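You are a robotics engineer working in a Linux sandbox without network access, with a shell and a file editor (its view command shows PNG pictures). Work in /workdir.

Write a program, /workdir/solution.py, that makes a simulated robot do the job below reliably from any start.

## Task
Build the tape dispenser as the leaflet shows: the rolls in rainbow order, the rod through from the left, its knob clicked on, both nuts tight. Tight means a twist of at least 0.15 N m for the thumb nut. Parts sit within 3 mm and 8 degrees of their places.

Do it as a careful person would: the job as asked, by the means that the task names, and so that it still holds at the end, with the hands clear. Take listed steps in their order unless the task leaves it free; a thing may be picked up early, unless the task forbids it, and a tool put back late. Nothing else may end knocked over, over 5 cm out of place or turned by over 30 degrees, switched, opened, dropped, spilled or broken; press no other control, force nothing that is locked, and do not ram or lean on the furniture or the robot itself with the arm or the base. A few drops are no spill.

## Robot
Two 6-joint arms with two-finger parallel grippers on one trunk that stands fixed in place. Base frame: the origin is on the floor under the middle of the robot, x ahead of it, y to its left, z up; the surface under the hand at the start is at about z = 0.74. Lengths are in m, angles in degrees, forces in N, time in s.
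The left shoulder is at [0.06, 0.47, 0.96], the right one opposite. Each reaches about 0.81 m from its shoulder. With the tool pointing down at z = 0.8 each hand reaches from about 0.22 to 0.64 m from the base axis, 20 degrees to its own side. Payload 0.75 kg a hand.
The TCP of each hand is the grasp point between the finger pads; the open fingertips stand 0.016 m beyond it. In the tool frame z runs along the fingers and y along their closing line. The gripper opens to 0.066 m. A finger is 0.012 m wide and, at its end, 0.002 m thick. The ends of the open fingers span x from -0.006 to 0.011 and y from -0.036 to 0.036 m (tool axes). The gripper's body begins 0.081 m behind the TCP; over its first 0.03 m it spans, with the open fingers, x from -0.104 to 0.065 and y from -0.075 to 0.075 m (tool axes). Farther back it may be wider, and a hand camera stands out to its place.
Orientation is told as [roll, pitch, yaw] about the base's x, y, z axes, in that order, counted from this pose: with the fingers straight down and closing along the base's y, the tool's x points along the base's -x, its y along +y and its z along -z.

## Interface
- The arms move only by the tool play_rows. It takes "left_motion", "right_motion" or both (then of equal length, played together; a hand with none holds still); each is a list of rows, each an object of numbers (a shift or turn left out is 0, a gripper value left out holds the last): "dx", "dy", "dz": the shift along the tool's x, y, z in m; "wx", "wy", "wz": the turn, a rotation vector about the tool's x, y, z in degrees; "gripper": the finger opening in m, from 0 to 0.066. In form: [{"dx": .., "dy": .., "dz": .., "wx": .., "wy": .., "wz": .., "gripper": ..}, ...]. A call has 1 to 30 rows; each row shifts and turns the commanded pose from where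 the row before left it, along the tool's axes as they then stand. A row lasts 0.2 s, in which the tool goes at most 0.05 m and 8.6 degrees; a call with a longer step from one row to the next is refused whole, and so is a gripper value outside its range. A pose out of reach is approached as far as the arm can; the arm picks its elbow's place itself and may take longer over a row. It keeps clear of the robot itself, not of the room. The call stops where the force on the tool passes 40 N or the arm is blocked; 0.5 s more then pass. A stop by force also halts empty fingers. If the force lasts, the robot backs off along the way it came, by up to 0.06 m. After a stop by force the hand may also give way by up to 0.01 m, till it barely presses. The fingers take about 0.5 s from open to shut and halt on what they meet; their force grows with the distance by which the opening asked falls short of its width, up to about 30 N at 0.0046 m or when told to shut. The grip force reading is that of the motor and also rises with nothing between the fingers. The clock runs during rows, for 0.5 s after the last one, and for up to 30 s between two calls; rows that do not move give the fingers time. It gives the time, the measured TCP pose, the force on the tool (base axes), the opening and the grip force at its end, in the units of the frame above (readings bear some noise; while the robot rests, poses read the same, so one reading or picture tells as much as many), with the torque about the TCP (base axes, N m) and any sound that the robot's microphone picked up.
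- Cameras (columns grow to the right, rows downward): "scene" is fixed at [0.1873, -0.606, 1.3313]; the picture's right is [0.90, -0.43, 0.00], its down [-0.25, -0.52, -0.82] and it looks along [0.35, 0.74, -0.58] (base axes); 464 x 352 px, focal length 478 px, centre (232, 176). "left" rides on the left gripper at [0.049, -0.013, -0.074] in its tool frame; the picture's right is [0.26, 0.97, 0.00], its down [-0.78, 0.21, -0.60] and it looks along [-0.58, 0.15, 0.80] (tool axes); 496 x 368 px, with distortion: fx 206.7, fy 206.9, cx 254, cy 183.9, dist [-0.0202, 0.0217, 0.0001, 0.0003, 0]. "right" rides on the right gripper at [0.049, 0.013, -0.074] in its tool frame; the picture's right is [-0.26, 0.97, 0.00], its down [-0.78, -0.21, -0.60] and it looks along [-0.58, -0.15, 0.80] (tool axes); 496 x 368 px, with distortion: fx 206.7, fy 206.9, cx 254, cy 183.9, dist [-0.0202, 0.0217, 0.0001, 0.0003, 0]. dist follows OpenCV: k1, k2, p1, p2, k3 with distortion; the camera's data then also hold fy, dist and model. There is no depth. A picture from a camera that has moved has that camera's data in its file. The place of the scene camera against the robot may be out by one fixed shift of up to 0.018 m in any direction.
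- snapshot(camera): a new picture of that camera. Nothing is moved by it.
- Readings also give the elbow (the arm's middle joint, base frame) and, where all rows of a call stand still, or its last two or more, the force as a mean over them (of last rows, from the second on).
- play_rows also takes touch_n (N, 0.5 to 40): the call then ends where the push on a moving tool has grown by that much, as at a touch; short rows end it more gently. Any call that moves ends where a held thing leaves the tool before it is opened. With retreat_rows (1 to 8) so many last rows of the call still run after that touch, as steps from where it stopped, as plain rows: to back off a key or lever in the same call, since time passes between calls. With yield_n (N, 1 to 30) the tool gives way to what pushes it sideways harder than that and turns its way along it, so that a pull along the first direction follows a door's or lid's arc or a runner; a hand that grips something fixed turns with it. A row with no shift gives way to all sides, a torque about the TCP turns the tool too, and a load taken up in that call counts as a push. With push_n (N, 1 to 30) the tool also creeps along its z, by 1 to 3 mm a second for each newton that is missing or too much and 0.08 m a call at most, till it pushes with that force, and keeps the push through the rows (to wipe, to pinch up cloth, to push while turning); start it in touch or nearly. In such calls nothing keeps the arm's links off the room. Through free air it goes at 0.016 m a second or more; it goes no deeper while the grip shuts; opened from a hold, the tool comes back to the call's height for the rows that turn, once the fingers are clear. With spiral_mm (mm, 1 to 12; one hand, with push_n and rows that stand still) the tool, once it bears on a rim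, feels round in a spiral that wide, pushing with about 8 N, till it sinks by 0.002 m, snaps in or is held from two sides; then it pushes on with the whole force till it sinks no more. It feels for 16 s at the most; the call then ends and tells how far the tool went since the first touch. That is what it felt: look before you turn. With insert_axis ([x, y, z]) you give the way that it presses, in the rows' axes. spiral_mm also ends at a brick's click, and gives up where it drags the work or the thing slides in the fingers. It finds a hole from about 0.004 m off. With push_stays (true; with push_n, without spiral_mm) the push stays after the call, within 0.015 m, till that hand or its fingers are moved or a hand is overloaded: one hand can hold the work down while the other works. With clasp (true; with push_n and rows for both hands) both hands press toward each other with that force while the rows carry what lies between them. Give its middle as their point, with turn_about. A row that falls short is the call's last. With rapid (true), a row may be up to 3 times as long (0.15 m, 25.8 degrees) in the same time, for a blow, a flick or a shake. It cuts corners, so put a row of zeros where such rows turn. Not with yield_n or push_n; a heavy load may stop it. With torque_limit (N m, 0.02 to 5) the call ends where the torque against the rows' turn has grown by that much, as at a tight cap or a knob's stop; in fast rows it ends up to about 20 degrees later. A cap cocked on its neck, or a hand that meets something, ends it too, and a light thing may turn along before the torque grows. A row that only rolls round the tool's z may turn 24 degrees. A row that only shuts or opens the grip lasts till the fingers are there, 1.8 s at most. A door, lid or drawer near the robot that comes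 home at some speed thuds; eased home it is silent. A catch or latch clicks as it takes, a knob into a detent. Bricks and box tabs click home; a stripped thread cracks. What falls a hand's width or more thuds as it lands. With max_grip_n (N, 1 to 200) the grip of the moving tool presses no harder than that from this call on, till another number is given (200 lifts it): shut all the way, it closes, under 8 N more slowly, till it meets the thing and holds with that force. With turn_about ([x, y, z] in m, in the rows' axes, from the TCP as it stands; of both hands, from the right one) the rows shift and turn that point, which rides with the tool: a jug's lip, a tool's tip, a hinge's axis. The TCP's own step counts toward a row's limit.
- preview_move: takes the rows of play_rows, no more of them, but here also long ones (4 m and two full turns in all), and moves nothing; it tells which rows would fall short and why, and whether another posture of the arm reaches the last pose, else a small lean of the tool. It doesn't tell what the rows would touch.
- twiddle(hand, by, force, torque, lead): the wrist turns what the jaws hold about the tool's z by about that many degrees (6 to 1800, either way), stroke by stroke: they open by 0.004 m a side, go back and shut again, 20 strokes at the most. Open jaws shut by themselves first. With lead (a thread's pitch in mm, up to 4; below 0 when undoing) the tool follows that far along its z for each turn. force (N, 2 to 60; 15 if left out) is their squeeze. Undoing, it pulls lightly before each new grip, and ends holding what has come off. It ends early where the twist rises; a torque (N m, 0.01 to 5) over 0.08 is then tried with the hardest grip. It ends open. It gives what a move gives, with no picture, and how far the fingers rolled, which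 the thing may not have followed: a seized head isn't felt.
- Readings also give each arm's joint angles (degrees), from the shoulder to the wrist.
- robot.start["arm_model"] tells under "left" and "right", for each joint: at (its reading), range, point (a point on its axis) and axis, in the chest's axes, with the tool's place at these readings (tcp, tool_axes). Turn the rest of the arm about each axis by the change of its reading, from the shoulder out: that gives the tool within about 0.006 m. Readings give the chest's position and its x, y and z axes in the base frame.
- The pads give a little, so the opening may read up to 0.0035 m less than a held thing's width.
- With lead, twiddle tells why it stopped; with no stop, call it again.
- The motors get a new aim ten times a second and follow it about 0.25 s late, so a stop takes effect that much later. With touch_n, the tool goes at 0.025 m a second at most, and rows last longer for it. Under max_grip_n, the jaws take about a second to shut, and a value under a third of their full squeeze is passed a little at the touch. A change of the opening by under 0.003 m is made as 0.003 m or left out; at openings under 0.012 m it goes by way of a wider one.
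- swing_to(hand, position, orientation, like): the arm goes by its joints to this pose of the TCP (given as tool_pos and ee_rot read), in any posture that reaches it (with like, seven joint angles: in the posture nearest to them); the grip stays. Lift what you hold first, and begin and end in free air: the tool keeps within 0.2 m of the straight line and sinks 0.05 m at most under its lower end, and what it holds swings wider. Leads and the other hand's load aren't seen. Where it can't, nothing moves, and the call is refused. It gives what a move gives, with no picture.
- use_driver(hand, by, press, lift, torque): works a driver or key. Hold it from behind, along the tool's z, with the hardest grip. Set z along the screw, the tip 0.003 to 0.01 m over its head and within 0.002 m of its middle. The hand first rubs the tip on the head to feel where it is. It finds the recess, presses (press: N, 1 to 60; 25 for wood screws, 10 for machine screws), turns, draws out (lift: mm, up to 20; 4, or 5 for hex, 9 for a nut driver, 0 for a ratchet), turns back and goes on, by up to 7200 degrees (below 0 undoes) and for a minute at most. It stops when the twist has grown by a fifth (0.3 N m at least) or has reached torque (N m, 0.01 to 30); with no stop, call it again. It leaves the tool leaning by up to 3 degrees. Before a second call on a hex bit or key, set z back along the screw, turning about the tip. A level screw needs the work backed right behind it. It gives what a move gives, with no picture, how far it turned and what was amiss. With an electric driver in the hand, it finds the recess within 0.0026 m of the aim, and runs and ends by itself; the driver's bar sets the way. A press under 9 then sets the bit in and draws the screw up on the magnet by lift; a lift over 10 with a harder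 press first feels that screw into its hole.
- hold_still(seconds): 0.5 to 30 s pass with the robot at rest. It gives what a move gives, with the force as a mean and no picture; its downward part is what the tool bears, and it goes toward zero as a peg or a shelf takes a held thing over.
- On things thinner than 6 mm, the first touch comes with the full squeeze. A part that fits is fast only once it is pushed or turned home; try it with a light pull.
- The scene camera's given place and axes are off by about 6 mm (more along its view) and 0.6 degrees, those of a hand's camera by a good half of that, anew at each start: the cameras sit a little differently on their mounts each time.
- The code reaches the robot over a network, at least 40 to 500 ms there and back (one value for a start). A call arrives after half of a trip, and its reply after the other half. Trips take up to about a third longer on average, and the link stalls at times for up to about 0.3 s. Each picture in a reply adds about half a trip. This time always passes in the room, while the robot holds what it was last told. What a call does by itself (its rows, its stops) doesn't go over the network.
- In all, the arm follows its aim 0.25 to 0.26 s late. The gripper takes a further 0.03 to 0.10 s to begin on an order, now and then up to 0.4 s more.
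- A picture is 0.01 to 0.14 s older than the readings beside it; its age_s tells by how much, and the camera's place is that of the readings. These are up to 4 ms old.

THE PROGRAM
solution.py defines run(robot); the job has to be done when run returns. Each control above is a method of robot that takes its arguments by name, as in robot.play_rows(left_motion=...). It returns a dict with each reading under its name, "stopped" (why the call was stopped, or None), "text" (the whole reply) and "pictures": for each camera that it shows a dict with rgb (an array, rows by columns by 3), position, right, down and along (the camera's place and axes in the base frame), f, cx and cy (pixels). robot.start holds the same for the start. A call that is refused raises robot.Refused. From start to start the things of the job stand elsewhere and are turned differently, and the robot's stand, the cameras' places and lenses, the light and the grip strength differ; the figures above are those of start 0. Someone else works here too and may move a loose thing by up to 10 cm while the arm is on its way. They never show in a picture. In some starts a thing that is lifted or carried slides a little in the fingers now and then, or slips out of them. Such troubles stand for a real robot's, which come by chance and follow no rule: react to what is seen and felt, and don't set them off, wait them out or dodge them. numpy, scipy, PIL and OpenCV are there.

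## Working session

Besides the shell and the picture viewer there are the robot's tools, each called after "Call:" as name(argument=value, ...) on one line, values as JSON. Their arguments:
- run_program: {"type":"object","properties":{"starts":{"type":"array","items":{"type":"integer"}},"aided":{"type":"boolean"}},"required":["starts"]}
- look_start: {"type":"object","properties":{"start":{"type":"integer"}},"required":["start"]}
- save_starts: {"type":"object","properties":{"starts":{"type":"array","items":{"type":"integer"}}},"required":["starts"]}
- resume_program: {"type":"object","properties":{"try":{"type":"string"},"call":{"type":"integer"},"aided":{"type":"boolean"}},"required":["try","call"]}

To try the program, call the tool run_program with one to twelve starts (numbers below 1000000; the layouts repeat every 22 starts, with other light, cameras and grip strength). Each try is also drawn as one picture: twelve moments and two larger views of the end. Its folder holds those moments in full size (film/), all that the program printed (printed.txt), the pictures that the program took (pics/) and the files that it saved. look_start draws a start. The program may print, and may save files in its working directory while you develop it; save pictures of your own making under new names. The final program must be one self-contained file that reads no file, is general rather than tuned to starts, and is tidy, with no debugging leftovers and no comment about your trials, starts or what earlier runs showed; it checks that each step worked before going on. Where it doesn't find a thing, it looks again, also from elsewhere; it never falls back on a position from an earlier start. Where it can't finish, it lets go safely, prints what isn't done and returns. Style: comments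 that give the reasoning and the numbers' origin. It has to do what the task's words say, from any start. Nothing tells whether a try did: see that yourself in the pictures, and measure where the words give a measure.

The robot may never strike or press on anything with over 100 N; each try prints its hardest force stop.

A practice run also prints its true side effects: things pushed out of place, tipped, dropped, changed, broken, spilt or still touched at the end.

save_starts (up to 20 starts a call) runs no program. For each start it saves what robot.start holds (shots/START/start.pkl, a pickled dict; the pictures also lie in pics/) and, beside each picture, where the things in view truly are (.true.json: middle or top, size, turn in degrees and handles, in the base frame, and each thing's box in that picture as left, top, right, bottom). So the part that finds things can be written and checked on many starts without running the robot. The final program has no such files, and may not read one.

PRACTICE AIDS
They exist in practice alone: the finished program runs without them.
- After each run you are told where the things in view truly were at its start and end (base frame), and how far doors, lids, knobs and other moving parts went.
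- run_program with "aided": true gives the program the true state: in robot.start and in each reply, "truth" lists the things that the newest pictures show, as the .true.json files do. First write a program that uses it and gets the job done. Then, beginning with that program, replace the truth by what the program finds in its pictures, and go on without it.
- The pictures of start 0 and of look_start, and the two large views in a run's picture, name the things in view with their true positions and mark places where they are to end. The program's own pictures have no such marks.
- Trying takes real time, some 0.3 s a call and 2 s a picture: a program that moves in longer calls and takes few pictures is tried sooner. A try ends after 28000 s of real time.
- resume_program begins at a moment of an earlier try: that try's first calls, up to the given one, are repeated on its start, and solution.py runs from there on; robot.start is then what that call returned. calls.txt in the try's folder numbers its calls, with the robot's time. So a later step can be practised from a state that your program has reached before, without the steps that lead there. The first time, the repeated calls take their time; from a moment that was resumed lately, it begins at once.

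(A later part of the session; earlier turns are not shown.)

```bash
cd /workdir && cat src/00_head* src/10_shapes* src/15_kinds*
```

```text
"""Build the paper tape dispenser of the leaflet.

Lengths are in m and angles in degrees, except inside 6-vectors ("twists": a shift, then a
rotation vector in radians). Shapes are drawn in mm. Poses are 4x4 matrices, often stacked.
"""
import itertools
from contextlib import suppress
from functools import cached_property

import cv2
import numpy as np
from scipy.linalg import block_diag
from scipy.ndimage import gaussian_filter1d
from scipy.optimize import linear_sum_assignment
from scipy.sparse import csgraph, csr_matrix
from scipy.spatial import ConvexHull, KDTree
from scipy.spatial.transform import Rotation

cv2.setNumThreads(1)

MM = 0.001
DEG = np.pi / 180
TABLE = 0.74
X, Y, Z = np.eye(3)
EYE = np.eye(4)
TOOL_DOWN = np.diag([-1.0, 1.0, -1.0, 1.0])


class Trouble(Exception):
    """A step did not work out; the message says what was seen or felt."""


# ---------------------------------------------------------------------------- poses

def screw(twist):
    """The pose, or stack of poses, that a twist stands for."""
    twist = np.asarray(twist, float)
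    pose = np.tile(EYE, twist.shape[:-1] + (1, 1))
    turned = Rotation.from_rotvec(twist[..., 3:].reshape(-1, 3)).as_matrix()
    pose[..., :3, :3] = turned.reshape(twist.shape[:-1] + (3, 3))
    pose[..., :3, 3] = twist[..., :3]
    return pose


def twist_of(pose):
    return np.r_[pose[:3, 3], Rotation.from_matrix(pose[:3, :3]).as_rotvec()]


def turn(axis, degrees):
    x, y, z = axis
    cross = np.array([(0, -z, y, 0), (z, 0, -x, 0), (-y, x, 0, 0), (0, 0, 0, 0)])
    angle = np.radians(np.asarray(degrees, float))[..., None, None]
    return EYE + np.sin(angle) * cross + (1 - np.cos(angle)) * (cross @ cross)


def shift(offset):
    offset = np.asarray(offset, float)
    pose = np.tile(EYE, offset.shape[:-1] + (1, 1))
    pose[..., :3, 3] = offset
    return pose


def mm(x=0.0, y=0.0, z=0.0):
    return shift(np.stack(np.broadcast_arrays(x, y, z), -1) * MM)


def inv(pose):
    return np.linalg.inv(pose)


def carry(pose, points):
    """Points as a pose, or each of a stack of poses, moves them."""
    return points @ np.swapaxes(pose[..., :3, :3], -1, -2) + pose[..., None, :3, 3]


def norm(vectors):
    return np.linalg.norm(vectors, axis=-1)


def unit(vectors):
    return vectors / np.maximum(norm(vectors), 1e-12)[..., None]


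def dot(a, b):
    return np.einsum("...i,...i->...", a, b)


def angle_between(a, b):
    """The angle of the turn that leads from pose a to pose b."""
    trace = np.einsum("...ij,...ij->...", a[..., :3, :3], b[..., :3, :3])
    return np.degrees(np.arccos(np.clip((trace - 1) / 2, -1, 1)))


def adjoint(pose):
    """Maps a small twist in a pose's own axes to the same motion in the outer frame."""
    out = block_diag(pose[:3, :3], pose[:3, :3])
    out[:3, 3:] = np.cross(pose[:3, 3], pose[:3, :3].T).T
    return out


def spread(millimetres, degrees):
    """Standard deviations of a twist; each argument is one number or three."""
    return np.r_[np.ones(3) * millimetres * MM, np.ones(3) * degrees * DEG]


def combine(*stacks):
    """All products that take one pose from each stack."""
    out = EYE[None]
    for stack in stacks:
        out = (out[:, None] @ np.reshape(stack, (1, -1, 4, 4))).reshape(-1, 4, 4)
    return out


def blend(a, b, shares):
    """Poses on the straight way from pose a to pose b."""
    return a @ screw(np.multiply.outer(shares, twist_of(inv(a) @ b)))
# ---------------------------------------------------------------------------- shapes

class Hull:
    """A convex solid, as planes (for distances and sight lines) and as points on its edges."""

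    def __init__(self, corners, spacing=5.0):
        corners = np.asarray(corners, float) * MM
        hull = ConvexHull(corners)
        self.planes = np.unique(hull.equations.round(6), axis=0).astype(np.float32)
        self.corners = corners[hull.vertices]
        self.centre = (corners.min(0) + corners.max(0)) / 2
        self.radius = norm(corners - self.centre).max()
        points = [self.corners]
        for face, neighbours in enumerate(hull.neighbors):
            for k, other in enumerate(neighbours):
                if other > face and hull.equations[face, :3] @ hull.equations[other, :3] < 0.999:
                    a, b = corners[np.delete(hull.simplices[face], k)]
                    points.append(np.linspace(a, b, int(norm(b - a) / (spacing * MM)) + 2)[1:-1])
        self.points = np.vstack(points).astype(np.float32)

    def distance(self, points):
        """A lower bound of the distance, exact over the faces; below 0 inside."""
        flat = points.reshape(-1, 3).astype(np.float32)
        return (self.planes[:, :3] @ flat.T + self.planes[:, 3:]).max(0).reshape(points.shape[:-1])

    def gap(self, other, between):
        """Distance to another solid in each of a stack of poses, counted from this one; below 0 if they overlap."""
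        return np.minimum(self.distance(carry(between, other.points)).min(1),
                          other.distance(carry(inv(between), self.points)).min(1))

    def parted(self, other, between):
        """A quick lower bound of the gap: how far the other's corners all lie beyond one face."""
        return (carry(between, other.corners) @ self.planes[:, :3].T + self.planes[:, 3]).min(1).max(1)

    def blocks(self, eye, points, grow):
        """Which sight lines from the eye to the points pass through the solid, grown by so much."""
        outside = (self.planes[:, :3] @ eye + self.planes[:, 3] - grow)[:, None]
        rate = self.planes[:, :3] @ (points - eye).T
        crossing = -outside / np.where(rate == 0, 1e-12, rate)
        enter = np.where(rate < 0, crossing, 0).max(0)
        leave = np.where(rate >= 0, crossing, 1).min(0)
        return enter < leave


def block(xs, ys, zs):
    return list(itertools.product(xs, ys, zs))


def rectangle(x, y, width, depth):
    return np.array([(-1, -1), (1, -1), (1, 1), (-1, 1)]) * (width / 2, depth / 2) + (x, y)


def arc(x, y, radius, angles):
    return np.c_[x + radius * np.cos(np.radians(angles)), y + radius * np.sin(np.radians(angles))]


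def circle(radius, x=0.0, y=0.0, sides=20):
    """A polygon whose sides touch the circle, as edges are sampled in the middle of a side."""
    return arc(x, y, radius / np.cos(np.pi / sides), (np.arange(sides) + 0.5) * 360 / sides)


class Shape:
    """Convex solids, and samples of the edges that a camera sees on them.

    An edge sample is a row of: place (3), tangent (3), the normals of the two faces that meet
    there (3 + 3), the radius if it is the outline of a round side (else 0), and 1 if it is the rim
    of a recess, which is darker than the face around it.
    """

    def __init__(self, step=5.0):
        self.hulls = []
        self.edges = np.zeros((0, 14))
        self.step = step

    def line(self, a, b, first, second, frame, radius=0.0, dark=0):
        a, b = np.asarray(a, float), np.asarray(b, float)
        count = max(1, round(norm(b - a) / self.step))
        places = carry(frame, (a + np.outer((np.arange(count) + 0.5) / count, b - a)) * MM)
        rest = np.r_[(np.array([unit(b - a), first, second]) @ frame[:3, :3].T).ravel(), radius * MM, dark]
        self.edges = np.vstack([self.edges, np.c_[places, np.tile(rest, (count, 1))]])

    def solid(self, corners, frame=EYE, spacing=5.0):
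        self.hulls.append(Hull(carry(frame, np.array(corners, float) * MM) / MM, spacing))
        return self

    def rim(self, outline, z, up, frame=EYE, inner=False, dark=0):
        """The edge around a face at height z that looks up (+1) or down (-1), or around a hole in it."""
        for a, b in zip(outline, np.roll(outline, -1, 0)):
            side = up * Z if inner else unit(np.cross(np.r_[b - a, 0], Z))
            self.line(np.r_[a, z], np.r_[b, z], up * Z, side, frame, dark=dark)
        return self

    def prism(self, outline, low, high, frame=EYE):
        self.rim(outline, low, -1, frame).rim(outline, high, 1, frame)
        sides = unit(np.cross(np.c_[np.roll(outline, -1, 0) - outline, np.zeros(len(outline))], Z))
        for corner, before, after in zip(outline, np.roll(sides, 1, 0), sides):
            if before @ after < 0.5:
                self.line(np.r_[corner, low], np.r_[corner, high], before, after, frame)
        return self.solid([(*corner, z) for corner in outline for z in (low, high)], frame)

    def cylinder(self, radius, low, high, frame=EYE, bore=0.0, rounded=0.0):
        for z, up, inset in ((low, -1, 0), (high, 1, rounded)):
            self.rim(circle(radius - inset, sides=int(np.clip(radius * 1.5, 8, 24))), z, up, frame)
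            if bore:
                self.rim(circle(bore, sides=int(np.clip(bore * 1.5, 8, 24))), z, up, frame, inner=True)
            self.line(low * Z, high * Z, 0 * Z, 0 * Z, frame, radius=up * radius)
        return self.solid([(*corner, z) for corner in circle(radius * 0.99, sides=12) for z in (low, high)], frame)

    def inset(self, millimetres):
        """Points of the solids' edges, drawn inward by so much along each axis."""
        return np.vstack([hull.points + np.sign(millimetres) * np.clip(hull.centre - hull.points, *np.multiply((-MM, MM), abs(millimetres)))
                          for hull in self.hulls])

    def facing(self, eye, rows=slice(None)):
        """Places and tangents of the edge samples, and which of them face an eye (or each of a stack)."""
        edges = self.edges[rows]
        tangent, radius = edges[:, 3:6], edges[:, 12:13]
        sight = eye[..., None, :] - edges[:, :3]
        seen = np.maximum(dot(sight, edges[:, 6:9]), dot(sight, edges[:, 9:12])) > 0.1 * norm(sight)
        places = edges[:, :3] + 0 * sight
        rounded = radius[:, 0] != 0
        if rounded.any():
            across = np.cross(tangent[rounded], sight[..., rounded, :])
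            lean = np.clip(radius[rounded] / norm(across)[..., None], -1, 1)
            across = unit(across)
            places[..., rounded, :] += radius[rounded] * (
                np.sqrt(1 - lean ** 2) * across + lean * np.cross(across, tangent[rounded]))
        return places, tangent, seen | rounded


# The kit, measured in pictures. The base's x runs from the leaflet's left to its right and its
# studs are at the front (-y). Plates, rolls, rod and knob all have the rod's axis as their own x.
ALONG_X = turn(unit(X + Y + Z), 120)  # a prism's x, y, z become y, z, x
BASE_TOP, AXIS_Y, AXIS_Z, ROLL_Z = 16.0, 24.0, 33.0, 31.0
SLOTS = [-80.5, -52.0, -26.0, 0.0, 26.0, 52.0, 80.5]
POCKETS = [-65.0, -39.0, -13.0, 13.0, 39.0, 65.0]
STUDS, STUD_Y, COLLAR_TOP, STUD_TOP = [-70.0, 70.0], -42.0, 28.0, 54.0
PLATE_FOOT = -28.0  # from the hole down to a plate's lower edge
RACK_SLOTS = [-93.0, -62.0, -31.0, 0.0, 31.0, 62.0, 93.0]
RACK_POCKETS = [-102.0, -68.0, -34.0, 0.0, 34.0, 68.0, 102.0]
RAINBOW = ["red", "orange", "yellow", "green", "blue", "violet"]


def slotted(shape, places, y):
    for k, x in enumerate(places):
        shape.rim(rectangle(x, y, 9.7 if k in (0, 6) else 4.7, 50.8), BASE_TOP, 1, inner=True, dark=1)
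    return shape


def base_shape():
    shape = slotted(Shape(6).prism(rectangle(0, 0, 190, 120), 0, BASE_TOP), SLOTS, AXIS_Y)
    for x in POCKETS:
        shape.rim(rectangle(x, AXIS_Y, 16.9, 28.1), BASE_TOP, 1, inner=True, dark=1)
    for x in STUDS:
        shape.cylinder(7, BASE_TOP, COLLAR_TOP, mm(x, STUD_Y)).cylinder(2.8, COLLAR_TOP, STUD_TOP, mm(x, STUD_Y))
    return shape


def plate_shape(thickness, height, rounding):
    top = PLATE_FOOT + height - rounding
    outline = np.vstack([[(-25, PLATE_FOOT), (25, PLATE_FOOT)],
                         arc(25 - rounding, top, rounding, np.linspace(0, 90, 6)),
                         arc(rounding - 25, top, rounding, np.linspace(90, 180, 6))])
    shape = Shape(4).prism(outline, -thickness / 2, thickness / 2, ALONG_X)
    for side in (-1, 1):
        shape.rim(circle(6.9, sides=12), side * thickness / 2, side, ALONG_X, inner=True)
    return shape


def roll_rack_shape():
    shape = Shape(6).prism(rectangle(0, 0, 240, 50), 0, 14)
    for x in RACK_POCKETS[1:-1]:  # one end has the knob's pocket, so both are left out
        shape.rim(rectangle(x, 0, 18, 28), 14, 1, inner=True, dark=1)
    return shape


def rest_shape():
    shape = Shape(6).prism(rectangle(0, 0, 200, 75), 0, 4)
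    for x in (-45, 55):
        shape.prism(rectangle(x, 0, 10, 75), 4, 16).solid(block((x - 5, x + 5), (14, 34.5), (16, 21)))
    return shape


def bar_shape():
    shape = Shape(5).prism(rectangle(0, 0, 170, 18), -6, 6)
    for x, side in itertools.product(STUDS, (-1, 1)):
        shape.rim(circle(3.5, x, sides=8), 6 * side, side, inner=True)
    return shape


SHAPES = {
    "base": base_shape(),
    "plate rack": slotted(Shape(6).prism(rectangle(0, 0, 220, 66), 0, BASE_TOP), RACK_SLOTS, 0),
    "roll rack": roll_rack_shape(),
    "rest": rest_shape(),
    "roll": Shape(4).cylinder(20.8, -7.5, 7.5, ALONG_X, bore=15.6),
    "divider": plate_shape(4, 54, 15),
    "end plate": plate_shape(9, 62, 15),
    "rod": Shape(5).cylinder(10.6, -100.6, -81.2, ALONG_X).cylinder(6, -81.2, 98, ALONG_X),
    "knob": (Shape(3).cylinder(10.9, -9.7, 9.6, ALONG_X, rounded=0.8).rim(circle(10.9, sides=16), 1.6, 0, ALONG_X)  # a seam
             .rim(circle(6.3, sides=12), -9.7, -1, ALONG_X, inner=True)),
    "bar": bar_shape(),
    "nut": Shape(3).cylinder(12.1, -2.3, 7.5, bore=2.6).cylinder(7.5, -7.5, -2.3),
}

# The hand in its tool frame, from the robot's description and its own pictures. A finger is drawn
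# from its inner tip outward; its inner face leans away by 5 degrees, so flat things are held at the tip.
FINGERTIP = 16.3
WIDE = 0.066
PAD_X = 2.5  # the middle of the fingertip is this far beside the TCP


def finger_shape(side):
    return (Shape()
            .solid(np.array(block((-2.5, 7.5), (0, 2), [FINGERTIP]) + block((-17, 19), (5.5, 21), [-38])) * (1, side, 1), spacing=3)
            .solid(np.array(block((-17, 20), (5.5, 27), [-38]) + block((-23, 28), (7, 30), (-47, -81))) * (1, side, 1), spacing=10))


def palm_shape(side):
    return (Shape()
            .solid(block((-32, 32), (-75, 75), (-81, -112)), spacing=15)  # the fingers' rail
            .solid(block((30, 66), (-5 * side, 31 * side), (-66, -108)), spacing=15)  # the camera
            .solid(block((-106, -30), (-25, 25), (-81, -155)), spacing=15)  # the bracket opposite
            .solid(block((-34, 34), (-34, 34), (-112, -230)), spacing=25))


FINGERS = {side: finger_shape(side) for side in (-1, 1)}
FOREARM = Shape().solid(block((-35, 35), (-45, 45), (-310, 20)), spacing=30)

# The beam that carries the arms stands over the table's near edge. This is its upper front edge,
# with 8 mm added, as the robot holds its arms that far off it.
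BEAM_X, BEAM_Z = 185.0, 842.0
BEAM = Shape().solid(block((-100, BEAM_X), (-380, 380), (700, BEAM_Z)), spacing=10)
# ---------------------------------------------------------------------------- how things lie and are held

CARRIERS = ["base", "plate rack", "roll rack", "rest"]
LONG = CARRIERS + ["rod", "bar"]
PLATES = ["divider", "end plate"]
KIT = CARRIERS + 2 * ["end plate"] + 5 * ["divider"] + 6 * ["roll"] + ["knob", "rod", "bar", "nut", "nut"]

FLIPS = turn(Z, (0, 180))
SPINS = np.arange(0, 360, 10)
PINCH = FLIPS @ TOOL_DOWN @ mm(-PAD_X, 0, -FINGERTIP)  # from above, fingertips at the origin, closing along y
ON_END = turn(Y, (90, -90))

# Turns that leave a thing as it was.
SYMMETRY = {"base": EYE, "plate rack": FLIPS, "roll rack": FLIPS, "rest": EYE,
            "roll": combine(FLIPS, turn(X, SPINS)), "divider": FLIPS, "end plate": FLIPS,
            "rod": turn(X, SPINS), "knob": turn(X, SPINS), "bar": combine(FLIPS, turn(X, (0, 180))), "nut": turn(Z, SPINS)}

# The ways in which a thing can rest on a level surface through the origin.
RESTS = {"base": [EYE], "plate rack": [EYE], "roll rack": [EYE], "rest": [EYE],
         "roll": [mm(z=7.5) @ ON_END[0], mm(z=21)],
         "divider": [mm(z=2) @ ON_END[0], mm(z=-PLATE_FOOT), mm(z=25) @ turn(X, 90)],
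         "end plate": [mm(z=4.5) @ ON_END[0], mm(z=-PLATE_FOOT), mm(z=25) @ turn(X, 90)],
         "rod": [mm(z=8.8) @ turn(Y, 1.6)],
         "knob": [*(mm(z=10) @ ON_END), mm(z=11)],
         "bar": [mm(z=6), mm(z=9) @ turn(X, 90)],
         "nut": [mm(z=7.5), mm(z=12.3) @ ON_END[0], mm(z=7.5) @ turn(X, 180)]}

# How far a thing is expected to move between two looks.
ON_TABLE = np.diag(spread((4, 4, 0.02), (0.01, 0.01, 3)))
ANYHOW = np.diag(spread(3, 6))
RIDING = np.diag(spread(0.6, 1))
IN_HAND = np.diag(spread((1.5, 0.7, 1.5), (2, 3, 1)))  # about the fingertips, in the tool's axes
TIPS = mm(PAD_X, 0, FINGERTIP - 3)


def play_of(thing):
    if isinstance(thing.parent, Arm):
        return adjoint(inv(thing.local) @ TIPS) @ IN_HAND * (2 if thing.kind == "roll" else 1)  # a roll gives
    return ON_TABLE if thing.kind in CARRIERS else ANYHOW / 2


# Where each kind of part can sit on the base or a rack.
SEATS = {("divider", "base"): mm(SLOTS[1:-1], AXIS_Y, AXIS_Z), ("divider", "plate rack"): mm(RACK_SLOTS[1:-1], 0, AXIS_Z),
         ("end plate", "base"): mm(SLOTS[::6], AXIS_Y, AXIS_Z), ("end plate", "plate rack"): mm(RACK_SLOTS[::6], 0, AXIS_Z),
         ("roll", "base"): mm(POCKETS, AXIS_Y, ROLL_Z), ("roll", "roll rack"): mm(RACK_POCKETS, 0, 28.8),
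         ("rod", "base"): mm([-4], AXIS_Y, AXIS_Z), ("rod", "rest"): mm(0, 24.5, 22) @ FLIPS,
         ("knob", "base"): mm([95], AXIS_Y, AXIS_Z), ("knob", "roll rack"): FLIPS @ mm(102, 0, 21),
         ("bar", "base"): mm([0], STUD_Y, 34), ("bar", "rest"): mm([0], -22, 22),
         ("nut", "base"): mm(STUDS, STUD_Y, 47.5)}
# How a part may stand in a seat, the likeliest first: a plate leans in its slot or has not gone down, the rod is short of home.
FOOT = mm(z=PLATE_FOOT)
IN_SEAT = dict.fromkeys(PLATES, combine(mm(z=(0, 5, 11)), FOOT @ turn(Y, (0, 3.5, -3.5)) @ inv(FOOT)))
IN_SEAT["rod"] = mm((0, -4, -8))
ROD_TIP = 101.0  # from the rod's middle
RUN_UP = {"rod": -200.0, "knob": 32.0}  # so far (mm) from its seat, either is 20 mm short of meeting anything


class Seat:
    """A place for a thing: on a carrier (the base or a rack), or on the table if that is None."""

    def __init__(self, carrier, local):
        self.carrier, self.local = carrier, local

    @property
    def pose(self):
        return self.carrier.pose @ self.local if self.carrier else self.local

    def run_up(self, kind):
        """The shift to where a thing starts on its straight way in."""
        endwise = kind in RUN_UP and self.carrier and self.carrier.kind == "base"
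        return MM * (RUN_UP[kind] * self.pose[:3, 0] if endwise else 50 * Z)

    def has(self, thing, millimetres=2.8, degrees=7.5):
        """Whether a thing sits here; the task allows 3 mm and 8 degrees."""
        return bool(norm(thing.pose[:3, 3] - self.pose[:3, 3]) < millimetres * MM
                    and skew(thing.kind, thing.pose, self.pose) < degrees)


def skew(kind, a, b):
    """The angle between two poses of a thing, its symmetry aside."""
    if kind in ("roll", "rod", "knob", "nut"):
        cosine = (inv(a) @ b).diagonal()[2 if kind == "nut" else 0]
        return np.degrees(np.arccos(np.clip(abs(cosine) if kind == "roll" else cosine, -1, 1)))
    return angle_between(combine(a, SYMMETRY[kind]), b).min()


def seats_on(carriers, kind):
    return [Seat(carrier, local) for carrier in carriers for local in SEATS.get((kind, carrier.kind), ())]


def free_seats(world, kind):
    return [seat for seat in seats_on(world.things, kind) if not any(seat.has(other, 13, 181) for other in world.all(kind, "knob"))]


class Grasps:
    """Ways to hold one kind of thing: tool poses in its axes, its width there, and the cost of fitting it so held."""

    def __init__(self):
        self.poses, self.closings = np.zeros((2, 0, 4, 4))
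        self.widths, self.costs, self.flat = np.zeros((3, 0))

    def add(self, frame, leans, beyond, width, cost=0.0, askew=0, flat=False):
        """Close along a frame's y, the hand leaning toward its x, with the fingertips some mm beyond its origin.

        Jaws that close askew square the thing up. flat says that it has to lie on its face for this grasp.
        """
        poses, closings = (combine(frame, turn(X, np.multiply(askew, k)), turn(Y, leans), mm(z=-beyond), PINCH) for k in (0, 1))
        self.poses, self.closings = np.r_[self.poses, poses], np.r_[self.closings, closings]
        self.widths, self.costs, self.flat = np.c_[[self.widths, self.costs, self.flat], np.tile([[width * MM], [cost], [flat]], len(poses))]
        return self


FACES = turn(Z, 90)
LEANS = np.arange(-50, 51, 10)
UNABLE = 1000.0  # the cost of what cannot be done


def plate_grasps(thickness, top):
    """A plate is fitted held by its faces or across its width. One that has fallen may offer no more than its hole and one edge."""
    grasps = Grasps().add(mm(z=10 + 0.38 * top) @ FACES, LEANS, 0, thickness).add(EYE, (40, 50), thickness / 5 - 0.8, 50, 4)
    grasps.add(turn(X, (45, 90, 135, 180)) @ mm(z=18) @ FACES, (-50, -25, 0, 25, 50), 0, thickness, 4)
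    grasps.add(EYE, (20, 70, 90, 110, 130), thickness / 3, 50, UNABLE)
    for angle, edge in ((0, 25), (90, top), (-90, -PLATE_FOOT)):  # a fingertip in the hole bears 4.7 mm off its middle
        grasps.add(turn(X, angle) @ mm(y=(edge + 4.7) / 2), (-110, -90, -70, 70, 90, 110), thickness / 3, edge - 4.7,
                   UNABLE, flat=True)
    return grasps


# A leaning fingertip meets a round side 2 mm past its widest, so it must reach at least that far.
# The rod's head and the knob end next to an end plate, so there the hand has to lean outward.
GRASPS = {
    "base": Grasps().add(mm((-13, 13), AXIS_Y - 3, BASE_TOP) @ FACES, (-20, 0, 20), 4.5, 35),
    "roll": (Grasps().add(mm(z=11) @ FACES, 0, 0, 15).add(EYE, (0, 20, 35, 45, 55, 70, 90), 3.5, 42, 0.3)
             .add(mm(2, 18), (40, 50, 70, 90), 0, 6, UNABLE, flat=True).add(mm(z=12) @ FACES, (-15, 0, 15), 0, 18, 2, askew=13)),
    "divider": plate_grasps(4, 26).add(turn(X, 90) @ mm(y=-1), (50, 70, 90, 110, 130), 1.3, 54, UNABLE),
    "end plate": plate_grasps(9, 34),
    "rod": Grasps().add(mm(-93), LEANS[:5], 4, 22).add(mm((-65, -15, 30)), LEANS, 4, 12, UNABLE),
    "knob": Grasps().add(mm(2), (15, 30, 45, 55), 3.5, 22).add(EYE, (-90, -70, -45, -20, 0, 70, 90), 3.5, 22, UNABLE),
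    "bar": (Grasps().add(EYE, LEANS[5:], 2.5, 18).add(mm(45), LEANS, 2.5, 18, 1)
            .add(mm((0, 45)), LEANS, 2.5, 19, 3, askew=(-12, 12)).add(mm((0, 45)), LEANS, 3.5, 21, 6, askew=(-28, 28))),
    "nut": Grasps().add(mm(z=2.5), np.arange(0, 181, 15), 3, 24),
}
# Shut fingertips whose edge bears on the middle of the rod's head.
NUDGES = combine(turn(X, SPINS), mm(-ROD_TIP), turn(Y, (-22, -30, -40, -50)), mm(-5), PINCH)
```

```bash
cd /workdir && cat src/20_arm* src/30_vision*
```

```text
# ---------------------------------------------------------------------------- kinematics

# Link lengths and the upper arm's crank, as robot.start["arm_model"] gives them.
UPPER_ARM, CRANK, LOWER_ARM, HAND = 0.30585, 11.227, 0.3, 0.1998


class Arm:
    """One arm: its kinematics, its latest readings, and how the real arm differs from them.

    The readings are off by a fixed amount in each joint (offsets) and in the arm's footing (root),
    and the camera sits a little off its mount. All three are estimated from the pictures.
    "Read" poses are in the robot's own terms; all others are where things really are.
    """

    def __init__(self, name, start):
        model = start["arm_model"][name]
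        self.name = name
        self.side = -1 if name == "left" else 1
        self.shoulder = np.add(model["point"][1], start["chest position"])
        self.palm = palm_shape(self.side)
        self.offsets, self.root = np.zeros(6), EYE
        self.update(start)
        self.read_mount = inv(self.read_pose) @ camera_pose(start["pictures"][name])
        self.mount = self.read_mount
        self.command, self.in_step = self.read_pose, False  # the commanded pose, and whether it is known exactly
        self.trim = np.zeros(6)

    def update(self, reply):
        self.read_pose = shift(reply[self.name + "_tool_pos"])
        turned = Rotation.from_euler("xyz", reply[self.name + "_ee_rot"], degrees=True)
        self.read_pose[:3, :3] = turned.as_matrix() @ TOOL_DOWN[:3, :3]
        self.joints = self.inverse(self.read_pose)
        self.width = reply[self.name + "_width"]
        self.force, self.torque = np.array(reply[self.name + "_force"]), np.array(reply[self.name + "_wrist_torque"])

    def links(self, joints):
        """Read poses of the wrist's centre (z along the forearm) and of the tool."""
        q = np.moveaxis(joints, -1, 0)
        wrist = (shift(self.shoulder) @ turn(Z, self.side * q[0]) @ turn(Y, q[1] + CRANK) @ shift(UPPER_ARM * Z)
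                 @ turn(Y, q[2] - CRANK) @ shift(LOWER_ARM * Z) @ turn(Z, self.side * q[3]))
        return wrist, wrist @ turn(Y, q[4]) @ turn(Z, self.side * q[5]) @ shift(HAND * Z)

    def forward(self, joints):
        return self.links(joints)[1]

    def reach(self, wrists):
        """The first three joints for read places of the wrist, elbow up. Out of reach, the arm is straight."""
        wrists = wrists - self.shoulder
        cosine = (dot(wrists, wrists) - UPPER_ARM ** 2 - LOWER_ARM ** 2) / (2 * UPPER_ARM * LOWER_ARM)
        bend = np.arccos(np.clip(cosine, -1, 1))
        lean = (np.arctan2(norm(wrists[..., :2]), wrists[..., 2])
                - np.arctan2(LOWER_ARM * np.sin(bend), UPPER_ARM + LOWER_ARM * np.cos(bend)))
        swing = np.arctan2(wrists[..., 1], wrists[..., 0])
        return self.side * np.degrees(swing), np.degrees(lean) - CRANK, np.degrees(bend) + CRANK

    def inverse(self, read_pose):
        """Joints for a read pose of the tool, with the wrist bent forward."""
        waist, shoulder, elbow = self.reach(read_pose[..., :3, 3] - HAND * read_pose[..., :3, 2])
        rest = turn(Y, -shoulder - elbow) @ turn(Z, -self.side * waist) @ read_pose
        return np.stack([waist, shoulder, elbow,
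                         self.side * np.degrees(np.arctan2(rest[..., 1, 2], rest[..., 0, 2])),
                         np.degrees(np.arccos(np.clip(rest[..., 2, 2], -1, 1))),
                         self.side * np.degrees(np.arctan2(rest[..., 2, 1], -rest[..., 2, 0]))], -1)

    def levers(self, joints, point=EYE):
        """How a point on the tool moves (m a radian) with each joint."""
        places = (self.forward(joints + 0.01 * np.eye(7, 6)) @ point)[:, :3, 3]
        return (places[:6] - places[6]) / (0.01 * DEG)

    def lag(self, joints):
        """How far the commands must lead the joints to bear the arm's weight, and beyond that to overcome friction.

        Both grow with the lever that the hand has on a joint. The numbers are fitted to commands and readings.
        """
        lever = -self.levers(joints)[:, 2]
        sag = self.trim + (0, 0.08, -0.31, 0.03, 0, 0) - lever * (0, 2.91, 0.11, 2.39, 1.06, 0)
        return sag, (0.15, 0.19, 0.45, 0.09, 0.2, 0.2) + np.abs(lever) * (0, 1.8, 0, 0.82, 0.51, 0)

    def lose_step(self):
        """The robot has put its command to where the arm is, which is known only roughly."""
        self.command, self.in_step = self.forward(self.joints + self.lag(self.joints)[0]), False

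    def pose_at(self, joints):
        return self.root @ self.forward(joints + self.offsets)

    def joints_for(self, pose):
        return self.inverse(inv(self.root) @ pose) - self.offsets

    @property
    def pose(self):
        return self.pose_at(self.joints)

    def solids(self, joints, width):
        """(shape, pose) of the fingers, the hand's body and the forearm."""
        wrist, tool = (self.root @ link for link in self.links(joints + self.offsets))
        fingers = [(FINGERS[side], tool @ mm(y=side * width / 2 / MM)) for side in (-1, 1)]
        return fingers + [(self.palm, tool), (FOREARM, wrist)]


def camera_pose(picture):
    pose = shift(picture["position"])
    axes = np.array([picture["right"], picture["down"], picture["along"]]).T
    pose[:3, :3] = Rotation.from_matrix(axes).as_matrix()
    return pose
# ---------------------------------------------------------------------------- pictures

EDGE_BINS = 8  # directions told apart when edges are looked up


class Picture:
    """A picture from a hand's camera, with the arms' readings at its time."""

    def __init__(self, data, arm, arms):
        self.rgb, self.arm = data["rgb"], arm
        self.focal = np.array([data["f"], data["fy"]])
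        self.centre = np.array([data["cx"], data["cy"]]) - 0.5
        self.lens = np.array(data["dist"], float)
        self.size = np.array(self.rgb.shape[1::-1])
        self.joints = {each: each.joints for each in arms}
        self.widths = {each: each.width for each in arms}
        self.joints[arm] = arm.inverse(camera_pose(data) @ inv(arm.read_mount))
        self.aim(EYE)

    def aim(self, jitter):
        """Place the camera by the latest estimate of the arm's errors, and a small error of this picture alone."""
        self.jitter = jitter
        self.pose = self.arm.pose_at(self.joints[self.arm]) @ self.arm.mount @ jitter

    def pixels(self, local):
        """Pixels of points given in the camera's own axes; what lies behind it lands far outside."""
        flat = local[..., :2] / np.maximum(local[..., 2:], 1e-6)
        x, y = flat[..., 0], flat[..., 1]
        r2 = np.minimum(x * x + y * y, 4.0)
        k1, k2, p1, p2, k3 = self.lens
        gain = 1 + r2 * (k1 + r2 * (k2 + r2 * k3)) + 2 * np.clip(p1 * y + p2 * x, -0.1, 0.1)
        return np.stack([x * gain + p2 * r2, y * gain + p1 * r2], -1) * self.focal + self.centre

    def project(self, points):
        return self.pixels((points - self.pose[:3, 3]) @ self.pose[:3, :3])

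    def rays(self, pixels):
        """Unit sight lines in the camera's own axes."""
        scaled = ((np.asarray(pixels, float) - self.centre) / self.focal).reshape(-1, 1, 2)
        flat = cv2.undistortPoints(scaled, np.eye(3), self.lens)[:, 0]
        return unit(np.c_[flat, np.ones(len(flat))])

    def inside(self, pixels, margin=3):
        return ((pixels > margin) & (pixels < self.size - 1 - margin)).all(-1)

    def cover(self, solids, grow):
        """Mask of what the given (shape, pose) pairs cover, grown by some pixels."""
        mask = np.zeros(self.rgb.shape[:2], np.uint8)
        for shape, pose in solids:
            for hull in shape.hulls:
                local = carry(inv(self.pose) @ pose, hull.points)
                local = local[local[:, 2] > 0.004]
                if len(local) > 2:
                    outline = cv2.convexHull(np.clip(self.pixels(local), -4000, 4000).round().astype(np.int32))
                    cv2.fillConvexPoly(mask, outline, 1)
        return cv2.dilate(mask, np.ones((2 * grow + 1,) * 2, np.uint8)) > 0

    def robot_solids(self):
        """What of the robot can stand in this picture; a hand's camera sees only its fingers."""
        return [(BEAM, EYE)] + [solid for arm, joints in self.joints.items()
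                                for solid in arm.solids(joints, self.widths[arm])[:2 if arm is self.arm else 4]]

    @cached_property
    def hidden(self):
        """Mask of the robot and of the picture's border, where nothing is known."""
        mask = self.cover(self.robot_solids(), 4)
        mask[[0, -1]] = mask[:, [0, -1]] = True
        return mask

    @cached_property
    def glare(self):
        return cv2.erode(self.rgb[..., 1], np.ones((3, 3))) > 242

    def index(self, pixels):
        """Rows and columns of the nearest pixels; what lies outside gets the border."""
        nearest = np.clip(pixels + 0.5, 0, self.size - 1).astype(np.int32)
        return nearest[..., 1], nearest[..., 0]

    def tints(self):
        """Colours as complex numbers: the angle is the hue, the size is the saturation."""
        rgb = cv2.GaussianBlur(self.rgb, (0, 0), 0.8).astype(np.float32)
        return rgb @ np.exp(2j * np.pi / 3 * np.arange(3)).astype(np.complex64) / (rgb.mean(2) + 5)

    @cached_property
    def features(self):
        """Brightness and two colour differences, scaled so that a faint edge is about 1 a pixel.

        Colour counts more than brightness, as shadows and highlights hardly change it.
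        """
        rgb = self.rgb.astype(np.float32)
        red, green, blue = cv2.split(rgb / (rgb.mean(2, keepdims=True) + 25))
        bright = rgb.mean(2) / (np.percentile(rgb[::8, ::8], 75) + 20)
        colours = cv2.GaussianBlur(cv2.merge([red - blue, 1.3 * green - 0.65 * (red + blue)]), (0, 0), 0.6)
        return np.dstack([bright, colours]).astype(np.float32) * 28

    @cached_property
    def edge_distance(self):
        """For each edge direction, every pixel's distance (in quarter pixels) to such an edge; 255 if hidden."""
        smooth = cv2.GaussianBlur(self.features, (0, 0), 0.6)
        dx, dy = (cv2.Scharr(smooth, cv2.CV_32F, *order) / 32 for order in ((1, 0), (0, 1)))
        along, across = dot(dx, dx) - dot(dy, dy), 2 * dot(dx, dy)
        strength, angle = np.hypot(along, across) ** 0.5, np.arctan2(across, along) / 2
        edges = cv2.Canny(*((100 * strength * part(angle)).astype(np.int16) for part in (np.cos, np.sin)),
                          60, 110, L2gradient=True) > 0
        maps = []
        for k in range(EDGE_BINS):
            like = edges & ~self.hidden & (np.cos(2 * (angle - k * np.pi / EDGE_BINS)) > 0.72)
            distance = cv2.distanceTransform((~like).astype(np.uint8), cv2.DIST_L2, 3)
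            maps.append(np.where(self.hidden, 255, np.minimum(distance, 63) * 4).astype(np.uint8))
        return np.array(maps)


def sample(image, pixels):
    """Values of an image at a two-dimensional array of pixels."""
    return cv2.remap(image, pixels.astype(np.float32), None, cv2.INTER_LINEAR, borderMode=cv2.BORDER_REPLICATE)


def edges_across(features, pixels, normals, dark, reach):
    """Offsets (in pixels, along each normal) and strengths of the three clearest edges within reach."""
    steps = np.arange(-reach - 1.5, reach + 1.6, 0.5)
    line = pixels[:, None] + steps[:, None] * normals[:, None]
    sideways = (normals[:, ::-1] * (1, -1))[:, None]
    profile = sum(sample(features, line + k * sideways) for k in (-1.2, 0, 1.2)) / 3
    slope = (profile[:, 3:] - profile[:, :-3]) / 1.5
    strength = np.where(dark[:, None] & (slope[..., 0] < 0), 0, norm(slope))
    before, here, after = strength[:, :-2], strength[:, 1:-1], strength[:, 2:]
    peak = np.where((here > before) & (here >= after) & (here > 0.6), here, 0)
    offset = steps[2:-3] + 0.25 + 0.25 * (before - after) / np.minimum(before - 2 * here + after, -1e-6)
    best = np.argsort(-peak, 1)[:, :3]
    peak, offset = np.take_along_axis(peak, best, 1), np.take_along_axis(offset, best, 1)
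    return np.where(peak > 0.2 * peak[:, :1], offset, 99.0), peak


class Thing:
    """A rigid thing. Its pose is kept relative to what carries it: a thing, an arm, or the room."""

    def __init__(self, kind, first_column):
        self.kind = self.name = kind
        self.shape = SHAPES[kind]
        self.local, self.parent = EYE, None
        self.hue = self.number = None  # a roll's colour, and its place in the rainbow
        self.fast = False  # whether it is fitted so that it cannot leave its seat
        self.mishaps = 0
        self.columns = slice(first_column, first_column + 6)

    def pose_in(self, picture=None):
        if isinstance(self.parent, Arm):
            return self.parent.pose_at(picture.joints[self.parent] if picture else self.parent.joints) @ self.local
        return self.parent.pose_in(picture) @ self.local if self.parent else self.local

    pose = property(pose_in)


class World:
    """The arms' errors and the poses of all things, as one Gaussian estimate that pictures refine."""

    def __init__(self, start):
        self.arms = [Arm(name, start) for name in ("left", "right")]
        self.kit = [Thing(kind, 36 + 6 * k) for k, kind in enumerate(KIT)]
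        self.things = []  # those whose place is known
        self.random = np.random.default_rng(0)
        self.mat = {}  # its colour in each camera
        self.clutter = None
        # 18 numbers for each arm, as large as the robot's description says: joint offsets, camera mount, footing.
        arm = np.r_[np.array([0.6, 0.6, 0.6, 2, 2, 3]) * DEG, spread(3, 0.35), spread(4, 0.3)]
        self.covariance = np.diag(np.r_[arm, arm, np.ones(6 * len(KIT))] ** 2)

    def save(self):
        return ([(arm.offsets, arm.mount, arm.root) for arm in self.arms], self.covariance.copy(),
                [(thing.local, thing.parent) for thing in self.kit], self.things)

    def restore(self, saved, pictures=()):
        errors, covariance, places, self.things = saved
        self.covariance = covariance.copy()
        for arm, each in zip(self.arms, errors):
            arm.offsets, arm.mount, arm.root = each
        for thing, each in zip(self.kit, places):
            thing.local, thing.parent = each
        for picture in pictures:
            picture.aim(EYE)

    def set(self, thing, pose, doubt, parent=None):
        """Put a thing into the estimate, with what rides on it, and forget where it was."""
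        self.things = [each for each in self.kit if each in self.things or thing in (each, each.parent)]
        thing.local, thing.parent = (inv(parent.pose) @ pose if parent else pose), parent
        self.covariance[thing.columns] = self.covariance[:, thing.columns] = 0
        self.loosen(thing, doubt)

    def loosen(self, thing, doubt):
        """Allow for a thing having moved; the doubt's columns are the twists that are to be expected."""
        self.covariance[thing.columns, thing.columns] += doubt @ doubt.T

    def forget(self, thing):
        """Take a thing out of the estimate; its pose stays as the last known one."""
        self.things = [other for other in self.things if thing not in (other, other.parent)]
        thing.local, thing.parent, thing.hue = thing.pose, None, None

    def load(self, arm):
        """The thing in a hand, or None."""
        return next((thing for thing in self.things if thing.parent is arm), None)

    def all(self, *kinds):
        return [thing for thing in self.things if thing.kind in kinds]

    def step(self, change, pictures):
        """Apply a small change of all numbers; each picture's own jitter follows the lasting ones."""
        for arm, part in zip(self.arms, change[:36].reshape(2, 3, 6)):
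            arm.offsets = arm.offsets + part[0] / DEG
            arm.mount = arm.mount @ screw(part[1])
            arm.root = arm.root @ shift(arm.shoulder) @ screw(part[2]) @ shift(-arm.shoulder)
        for thing in self.things:
            thing.local = thing.local @ screw(change[thing.columns])
        for picture, part in zip(pictures, change[len(self.covariance):].reshape(-1, 6)):
            picture.aim(picture.jitter @ screw(part))

    def tool_rates(self, arm, joints, size):
        """How a hand moves in the room with each number of the estimate."""
        rates, first = np.zeros((6, size)), 18 * self.arms.index(arm)
        moved = arm.pose_at(joints + 0.01 * np.eye(6)) @ inv(arm.pose_at(joints))
        rates[:, first:first + 6] = np.c_[moved[:, :3, 3], moved[:, (2, 0, 1), (1, 2, 0)]].T / (0.01 * DEG)
        rates[:, first + 12:first + 18] = adjoint(arm.root @ shift(arm.shoulder))
        return rates

    def camera_rates(self, picture, size):
        rates, first = self.tool_rates(picture.arm, picture.joints[picture.arm], size), 18 * self.arms.index(picture.arm) + 6
        rates[:, first:first + 6] = adjoint(picture.pose)
        return rates

    def thing_rates(self, thing, picture, size):
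        if thing is None:
            return np.zeros((6, size))
        if isinstance(thing, Arm):
            return self.tool_rates(thing, picture.joints[thing], size)
        rates = self.thing_rates(thing.parent, picture, size)
        rates[:, thing.columns] = adjoint(thing.pose_in(picture))
        return rates

    def tie(self, pictures):
        """Find the arms' and cameras' errors roughly, from any spots that two pictures share.

        The two sight lines to one spot have to meet. This needs no knowledge of the things, and
        brings all pictures close enough together for edges to be matched.
        """
        sift, spots = cv2.SIFT_create(500, contrastThreshold=0.02), []
        for picture in pictures:
            clear = ~picture.cover(picture.robot_solids(), 8)
            keys, looks = sift.detectAndCompute(cv2.cvtColor(picture.rgb, cv2.COLOR_RGB2GRAY), clear.astype(np.uint8))
            spots.append((picture.rays([key.pt for key in keys]), np.sqrt(looks)) if len(keys) > 5 else None)
        which, rays = [], []
        for i, j in itertools.combinations([k for k, found in enumerate(spots) if found], 2):
            for best, second in cv2.BFMatcher().knnMatch(spots[i][1], spots[j][1], 2):
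                if best.distance < 0.72 * second.distance:
                    which.append((i, j))
                    rays.append((spots[i][0][best.queryIdx], spots[j][0][best.trainIdx]))
        which, rays = np.array(which), np.array(rays)
        size = len(self.covariance)
        prior, total = inv(self.covariance), np.zeros(size)
        for tolerance in np.geomspace(0.06, 0.003, 14):  # radians; 0.005 is a pixel
            poses = np.array([picture.pose for picture in pictures])[which]
            eyes, sights = poses[..., :3, 3], dot(poses[..., :3, :3], rays[:, :, None])
            normal, apart = np.cross(sights[:, 0], sights[:, 1]), eyes[:, 1] - eyes[:, 0]
            depths = dot(np.cross(apart[:, None], sights[:, ::-1]), normal[:, None]) / (dot(normal, normal)[:, None] + 1e-12)
            spot = (eyes + depths[..., None] * sights).mean(1)
            across = unit(normal) / np.maximum(norm(depths), 0.05)[:, None]
            miss = dot(apart, across)
            weight = ((depths.min(1) > 0.06) & (depths.max(1) < 2) & (spot[:, 2] > TABLE - 0.01 - 2 * tolerance)
                      & (norm(normal) > 0.1)) / (1 + (miss / tolerance) ** 2) ** 2 / max(tolerance, 0.008) ** 2
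            rates = np.array([self.camera_rates(picture, size) for picture in pictures])
            lever = np.c_[across, np.cross(spot, across)]
            slope = np.einsum("ni,nij->nj", lever, rates[which[:, 1]] - rates[which[:, 0]])
            change = -np.linalg.solve(prior + (slope.T * weight) @ slope, prior @ total + slope.T @ (weight * miss))
            total += change
            self.step(np.r_[change, np.zeros(6 * len(pictures))], pictures)

    def visible(self, picture, things):
        """For each thing: the rows of its edge samples that the picture should show, with places and tangents."""
        eye, found = picture.pose[:3, 3], []
        for thing in things:
            pose = thing.pose_in(picture)
            places, tangents, seen = thing.shape.facing((inv(pose) @ picture.pose)[:3, 3])
            places, tangents = carry(pose, places), tangents @ pose[:3, :3].T
            pixels = picture.project(places)
            seen &= picture.inside(pixels) & ~picture.glare[picture.index(pixels)]
            seen &= np.abs(dot(tangents, unit(places - eye))) < 0.95
            found.append((np.flatnonzero(seen), places[seen], tangents[seen]))
        hidden = self.screened(picture, np.vstack([each[1] for each in found]))
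        parts = np.split(~hidden, np.cumsum([len(each[0]) for each in found])[:-1])
        return [tuple(column[keep] for column in each) for each, keep in zip(found, parts)]

    def screened(self, picture, places):
        """Which of some points lie behind a known thing or the robot."""
        eye = picture.pose[:3, 3]
        sights, hidden = unit(places - eye), np.zeros(len(places), bool)
        # Things are shrunk so that they do not hide their own edges; the robot's rough outline is grown.
        solids = [(thing.shape, thing.pose_in(picture), -0.8 * MM) for thing in self.things]
        for shape, pose, grow in solids + [(*solid, 1.0 * MM) for solid in picture.robot_solids()]:
            back = inv(pose)
            for hull in shape.hulls:
                towards = pose[:3, :3] @ hull.centre + pose[:3, 3] - eye
                near = np.flatnonzero(~hidden & (towards @ towards - (sights @ towards) ** 2 < hull.radius ** 2))
                if len(near):
                    hidden[near] = hull.blocks((back @ picture.pose)[:3, 3], carry(back, places[near]), grow)
        return hidden

    def match(self, picture, things, reach):
        """For each thing in view: its edge samples (own axes), their pixels and normals, and edges near them."""
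        out = []
        for thing, (rows, places, tangents) in zip(things, self.visible(picture, things)):
            if len(rows) >= 4:
                pixels = picture.project(places)
                along = unit(picture.project(places + 0.1 * MM * tangents) - pixels)
                normals = along[:, ::-1] * (-1, 1)
                offsets, strengths = edges_across(picture.features, pixels, normals, thing.shape.edges[rows, 13] > 0, reach)
                out.append((thing, carry(inv(thing.pose_in(picture)), places), pixels, normals, offsets, strengths))
        return out

    def adjust(self, pictures, things, reach=5.0):
        """Pull the estimate onto the things' edges in the pictures, which lie within reach (pixels).

        Returns for each thing the share of its visible edge samples that found an edge, and their number.
        """
        lasting = len(self.covariance)
        size = lasting + 6 * len(pictures)
        # Readings are steady to 0.1 mm, and the arm gives a little as friction loads it.
        prior = block_diag(inv(self.covariance), np.diag(np.tile(spread(0.15, 0.05), len(pictures)) ** -2.0))
        total, support = np.zeros(size), {}
        for picture in pictures:
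            picture.aim(EYE)
        for window, tolerances in ((reach, np.geomspace(reach * 0.7, 1.2, 4)), (2.5, (1.2, 0.9, 0.8))):
            matches = []
            for k, picture in enumerate(pictures):
                camera = self.camera_rates(picture, size)
                camera[:, lasting + 6 * k:lasting + 6 * k + 6] = adjoint(picture.pose)
                matches += [(picture, self.thing_rates(found[0], picture, size) - camera, *found)
                            for found in self.match(picture, things, window)]
            for tolerance in tolerances:
                information, pull = prior.copy(), prior @ total
                support = {thing: np.zeros(2) for thing in things}
                for picture, rates, thing, local, pixels, normals, offsets, strengths in matches:
                    places = carry(thing.pose_in(picture), local)
                    moved = dot(picture.project(places + 0.01 * MM * np.eye(4, 3)[:, None]) - pixels, normals)
                    gradient = (moved[:3] - moved[3]).T / (0.01 * MM)
                    misses = moved[3][:, None] - offsets
                    weights = strengths / (strengths + 1.5) / (1 + (misses / tolerance) ** 2) ** 2
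                    miss = np.take_along_axis(misses, weights.argmax(1)[:, None], 1)[:, 0]
                    # Neighbouring samples err alike, so each counts as if it were off by 1.3 pixels.
                    weight = weights.max(1) / max(1.3, tolerance) ** 2
                    lever = np.c_[gradient, np.cross(places, gradient)]
                    used = np.flatnonzero(rates.any(0))
                    slope = lever @ rates[:, used]
                    information[np.ix_(used, used)] += (slope.T * weight) @ slope
                    pull[used] += slope.T @ (weight * miss)
                    support[thing] += (np.abs(miss) < np.maximum(1, 0.6 * MM * norm(gradient))).sum(), len(miss)
                change = -np.linalg.solve(information, pull)
                total += change
                self.step(change, pictures)
        covariance = inv(information)[:lasting, :lasting]
        self.covariance = (covariance + covariance.T) / 2
        return {thing: (hits / max(count, 1), int(count)) for thing, (hits, count) in support.items()}
```

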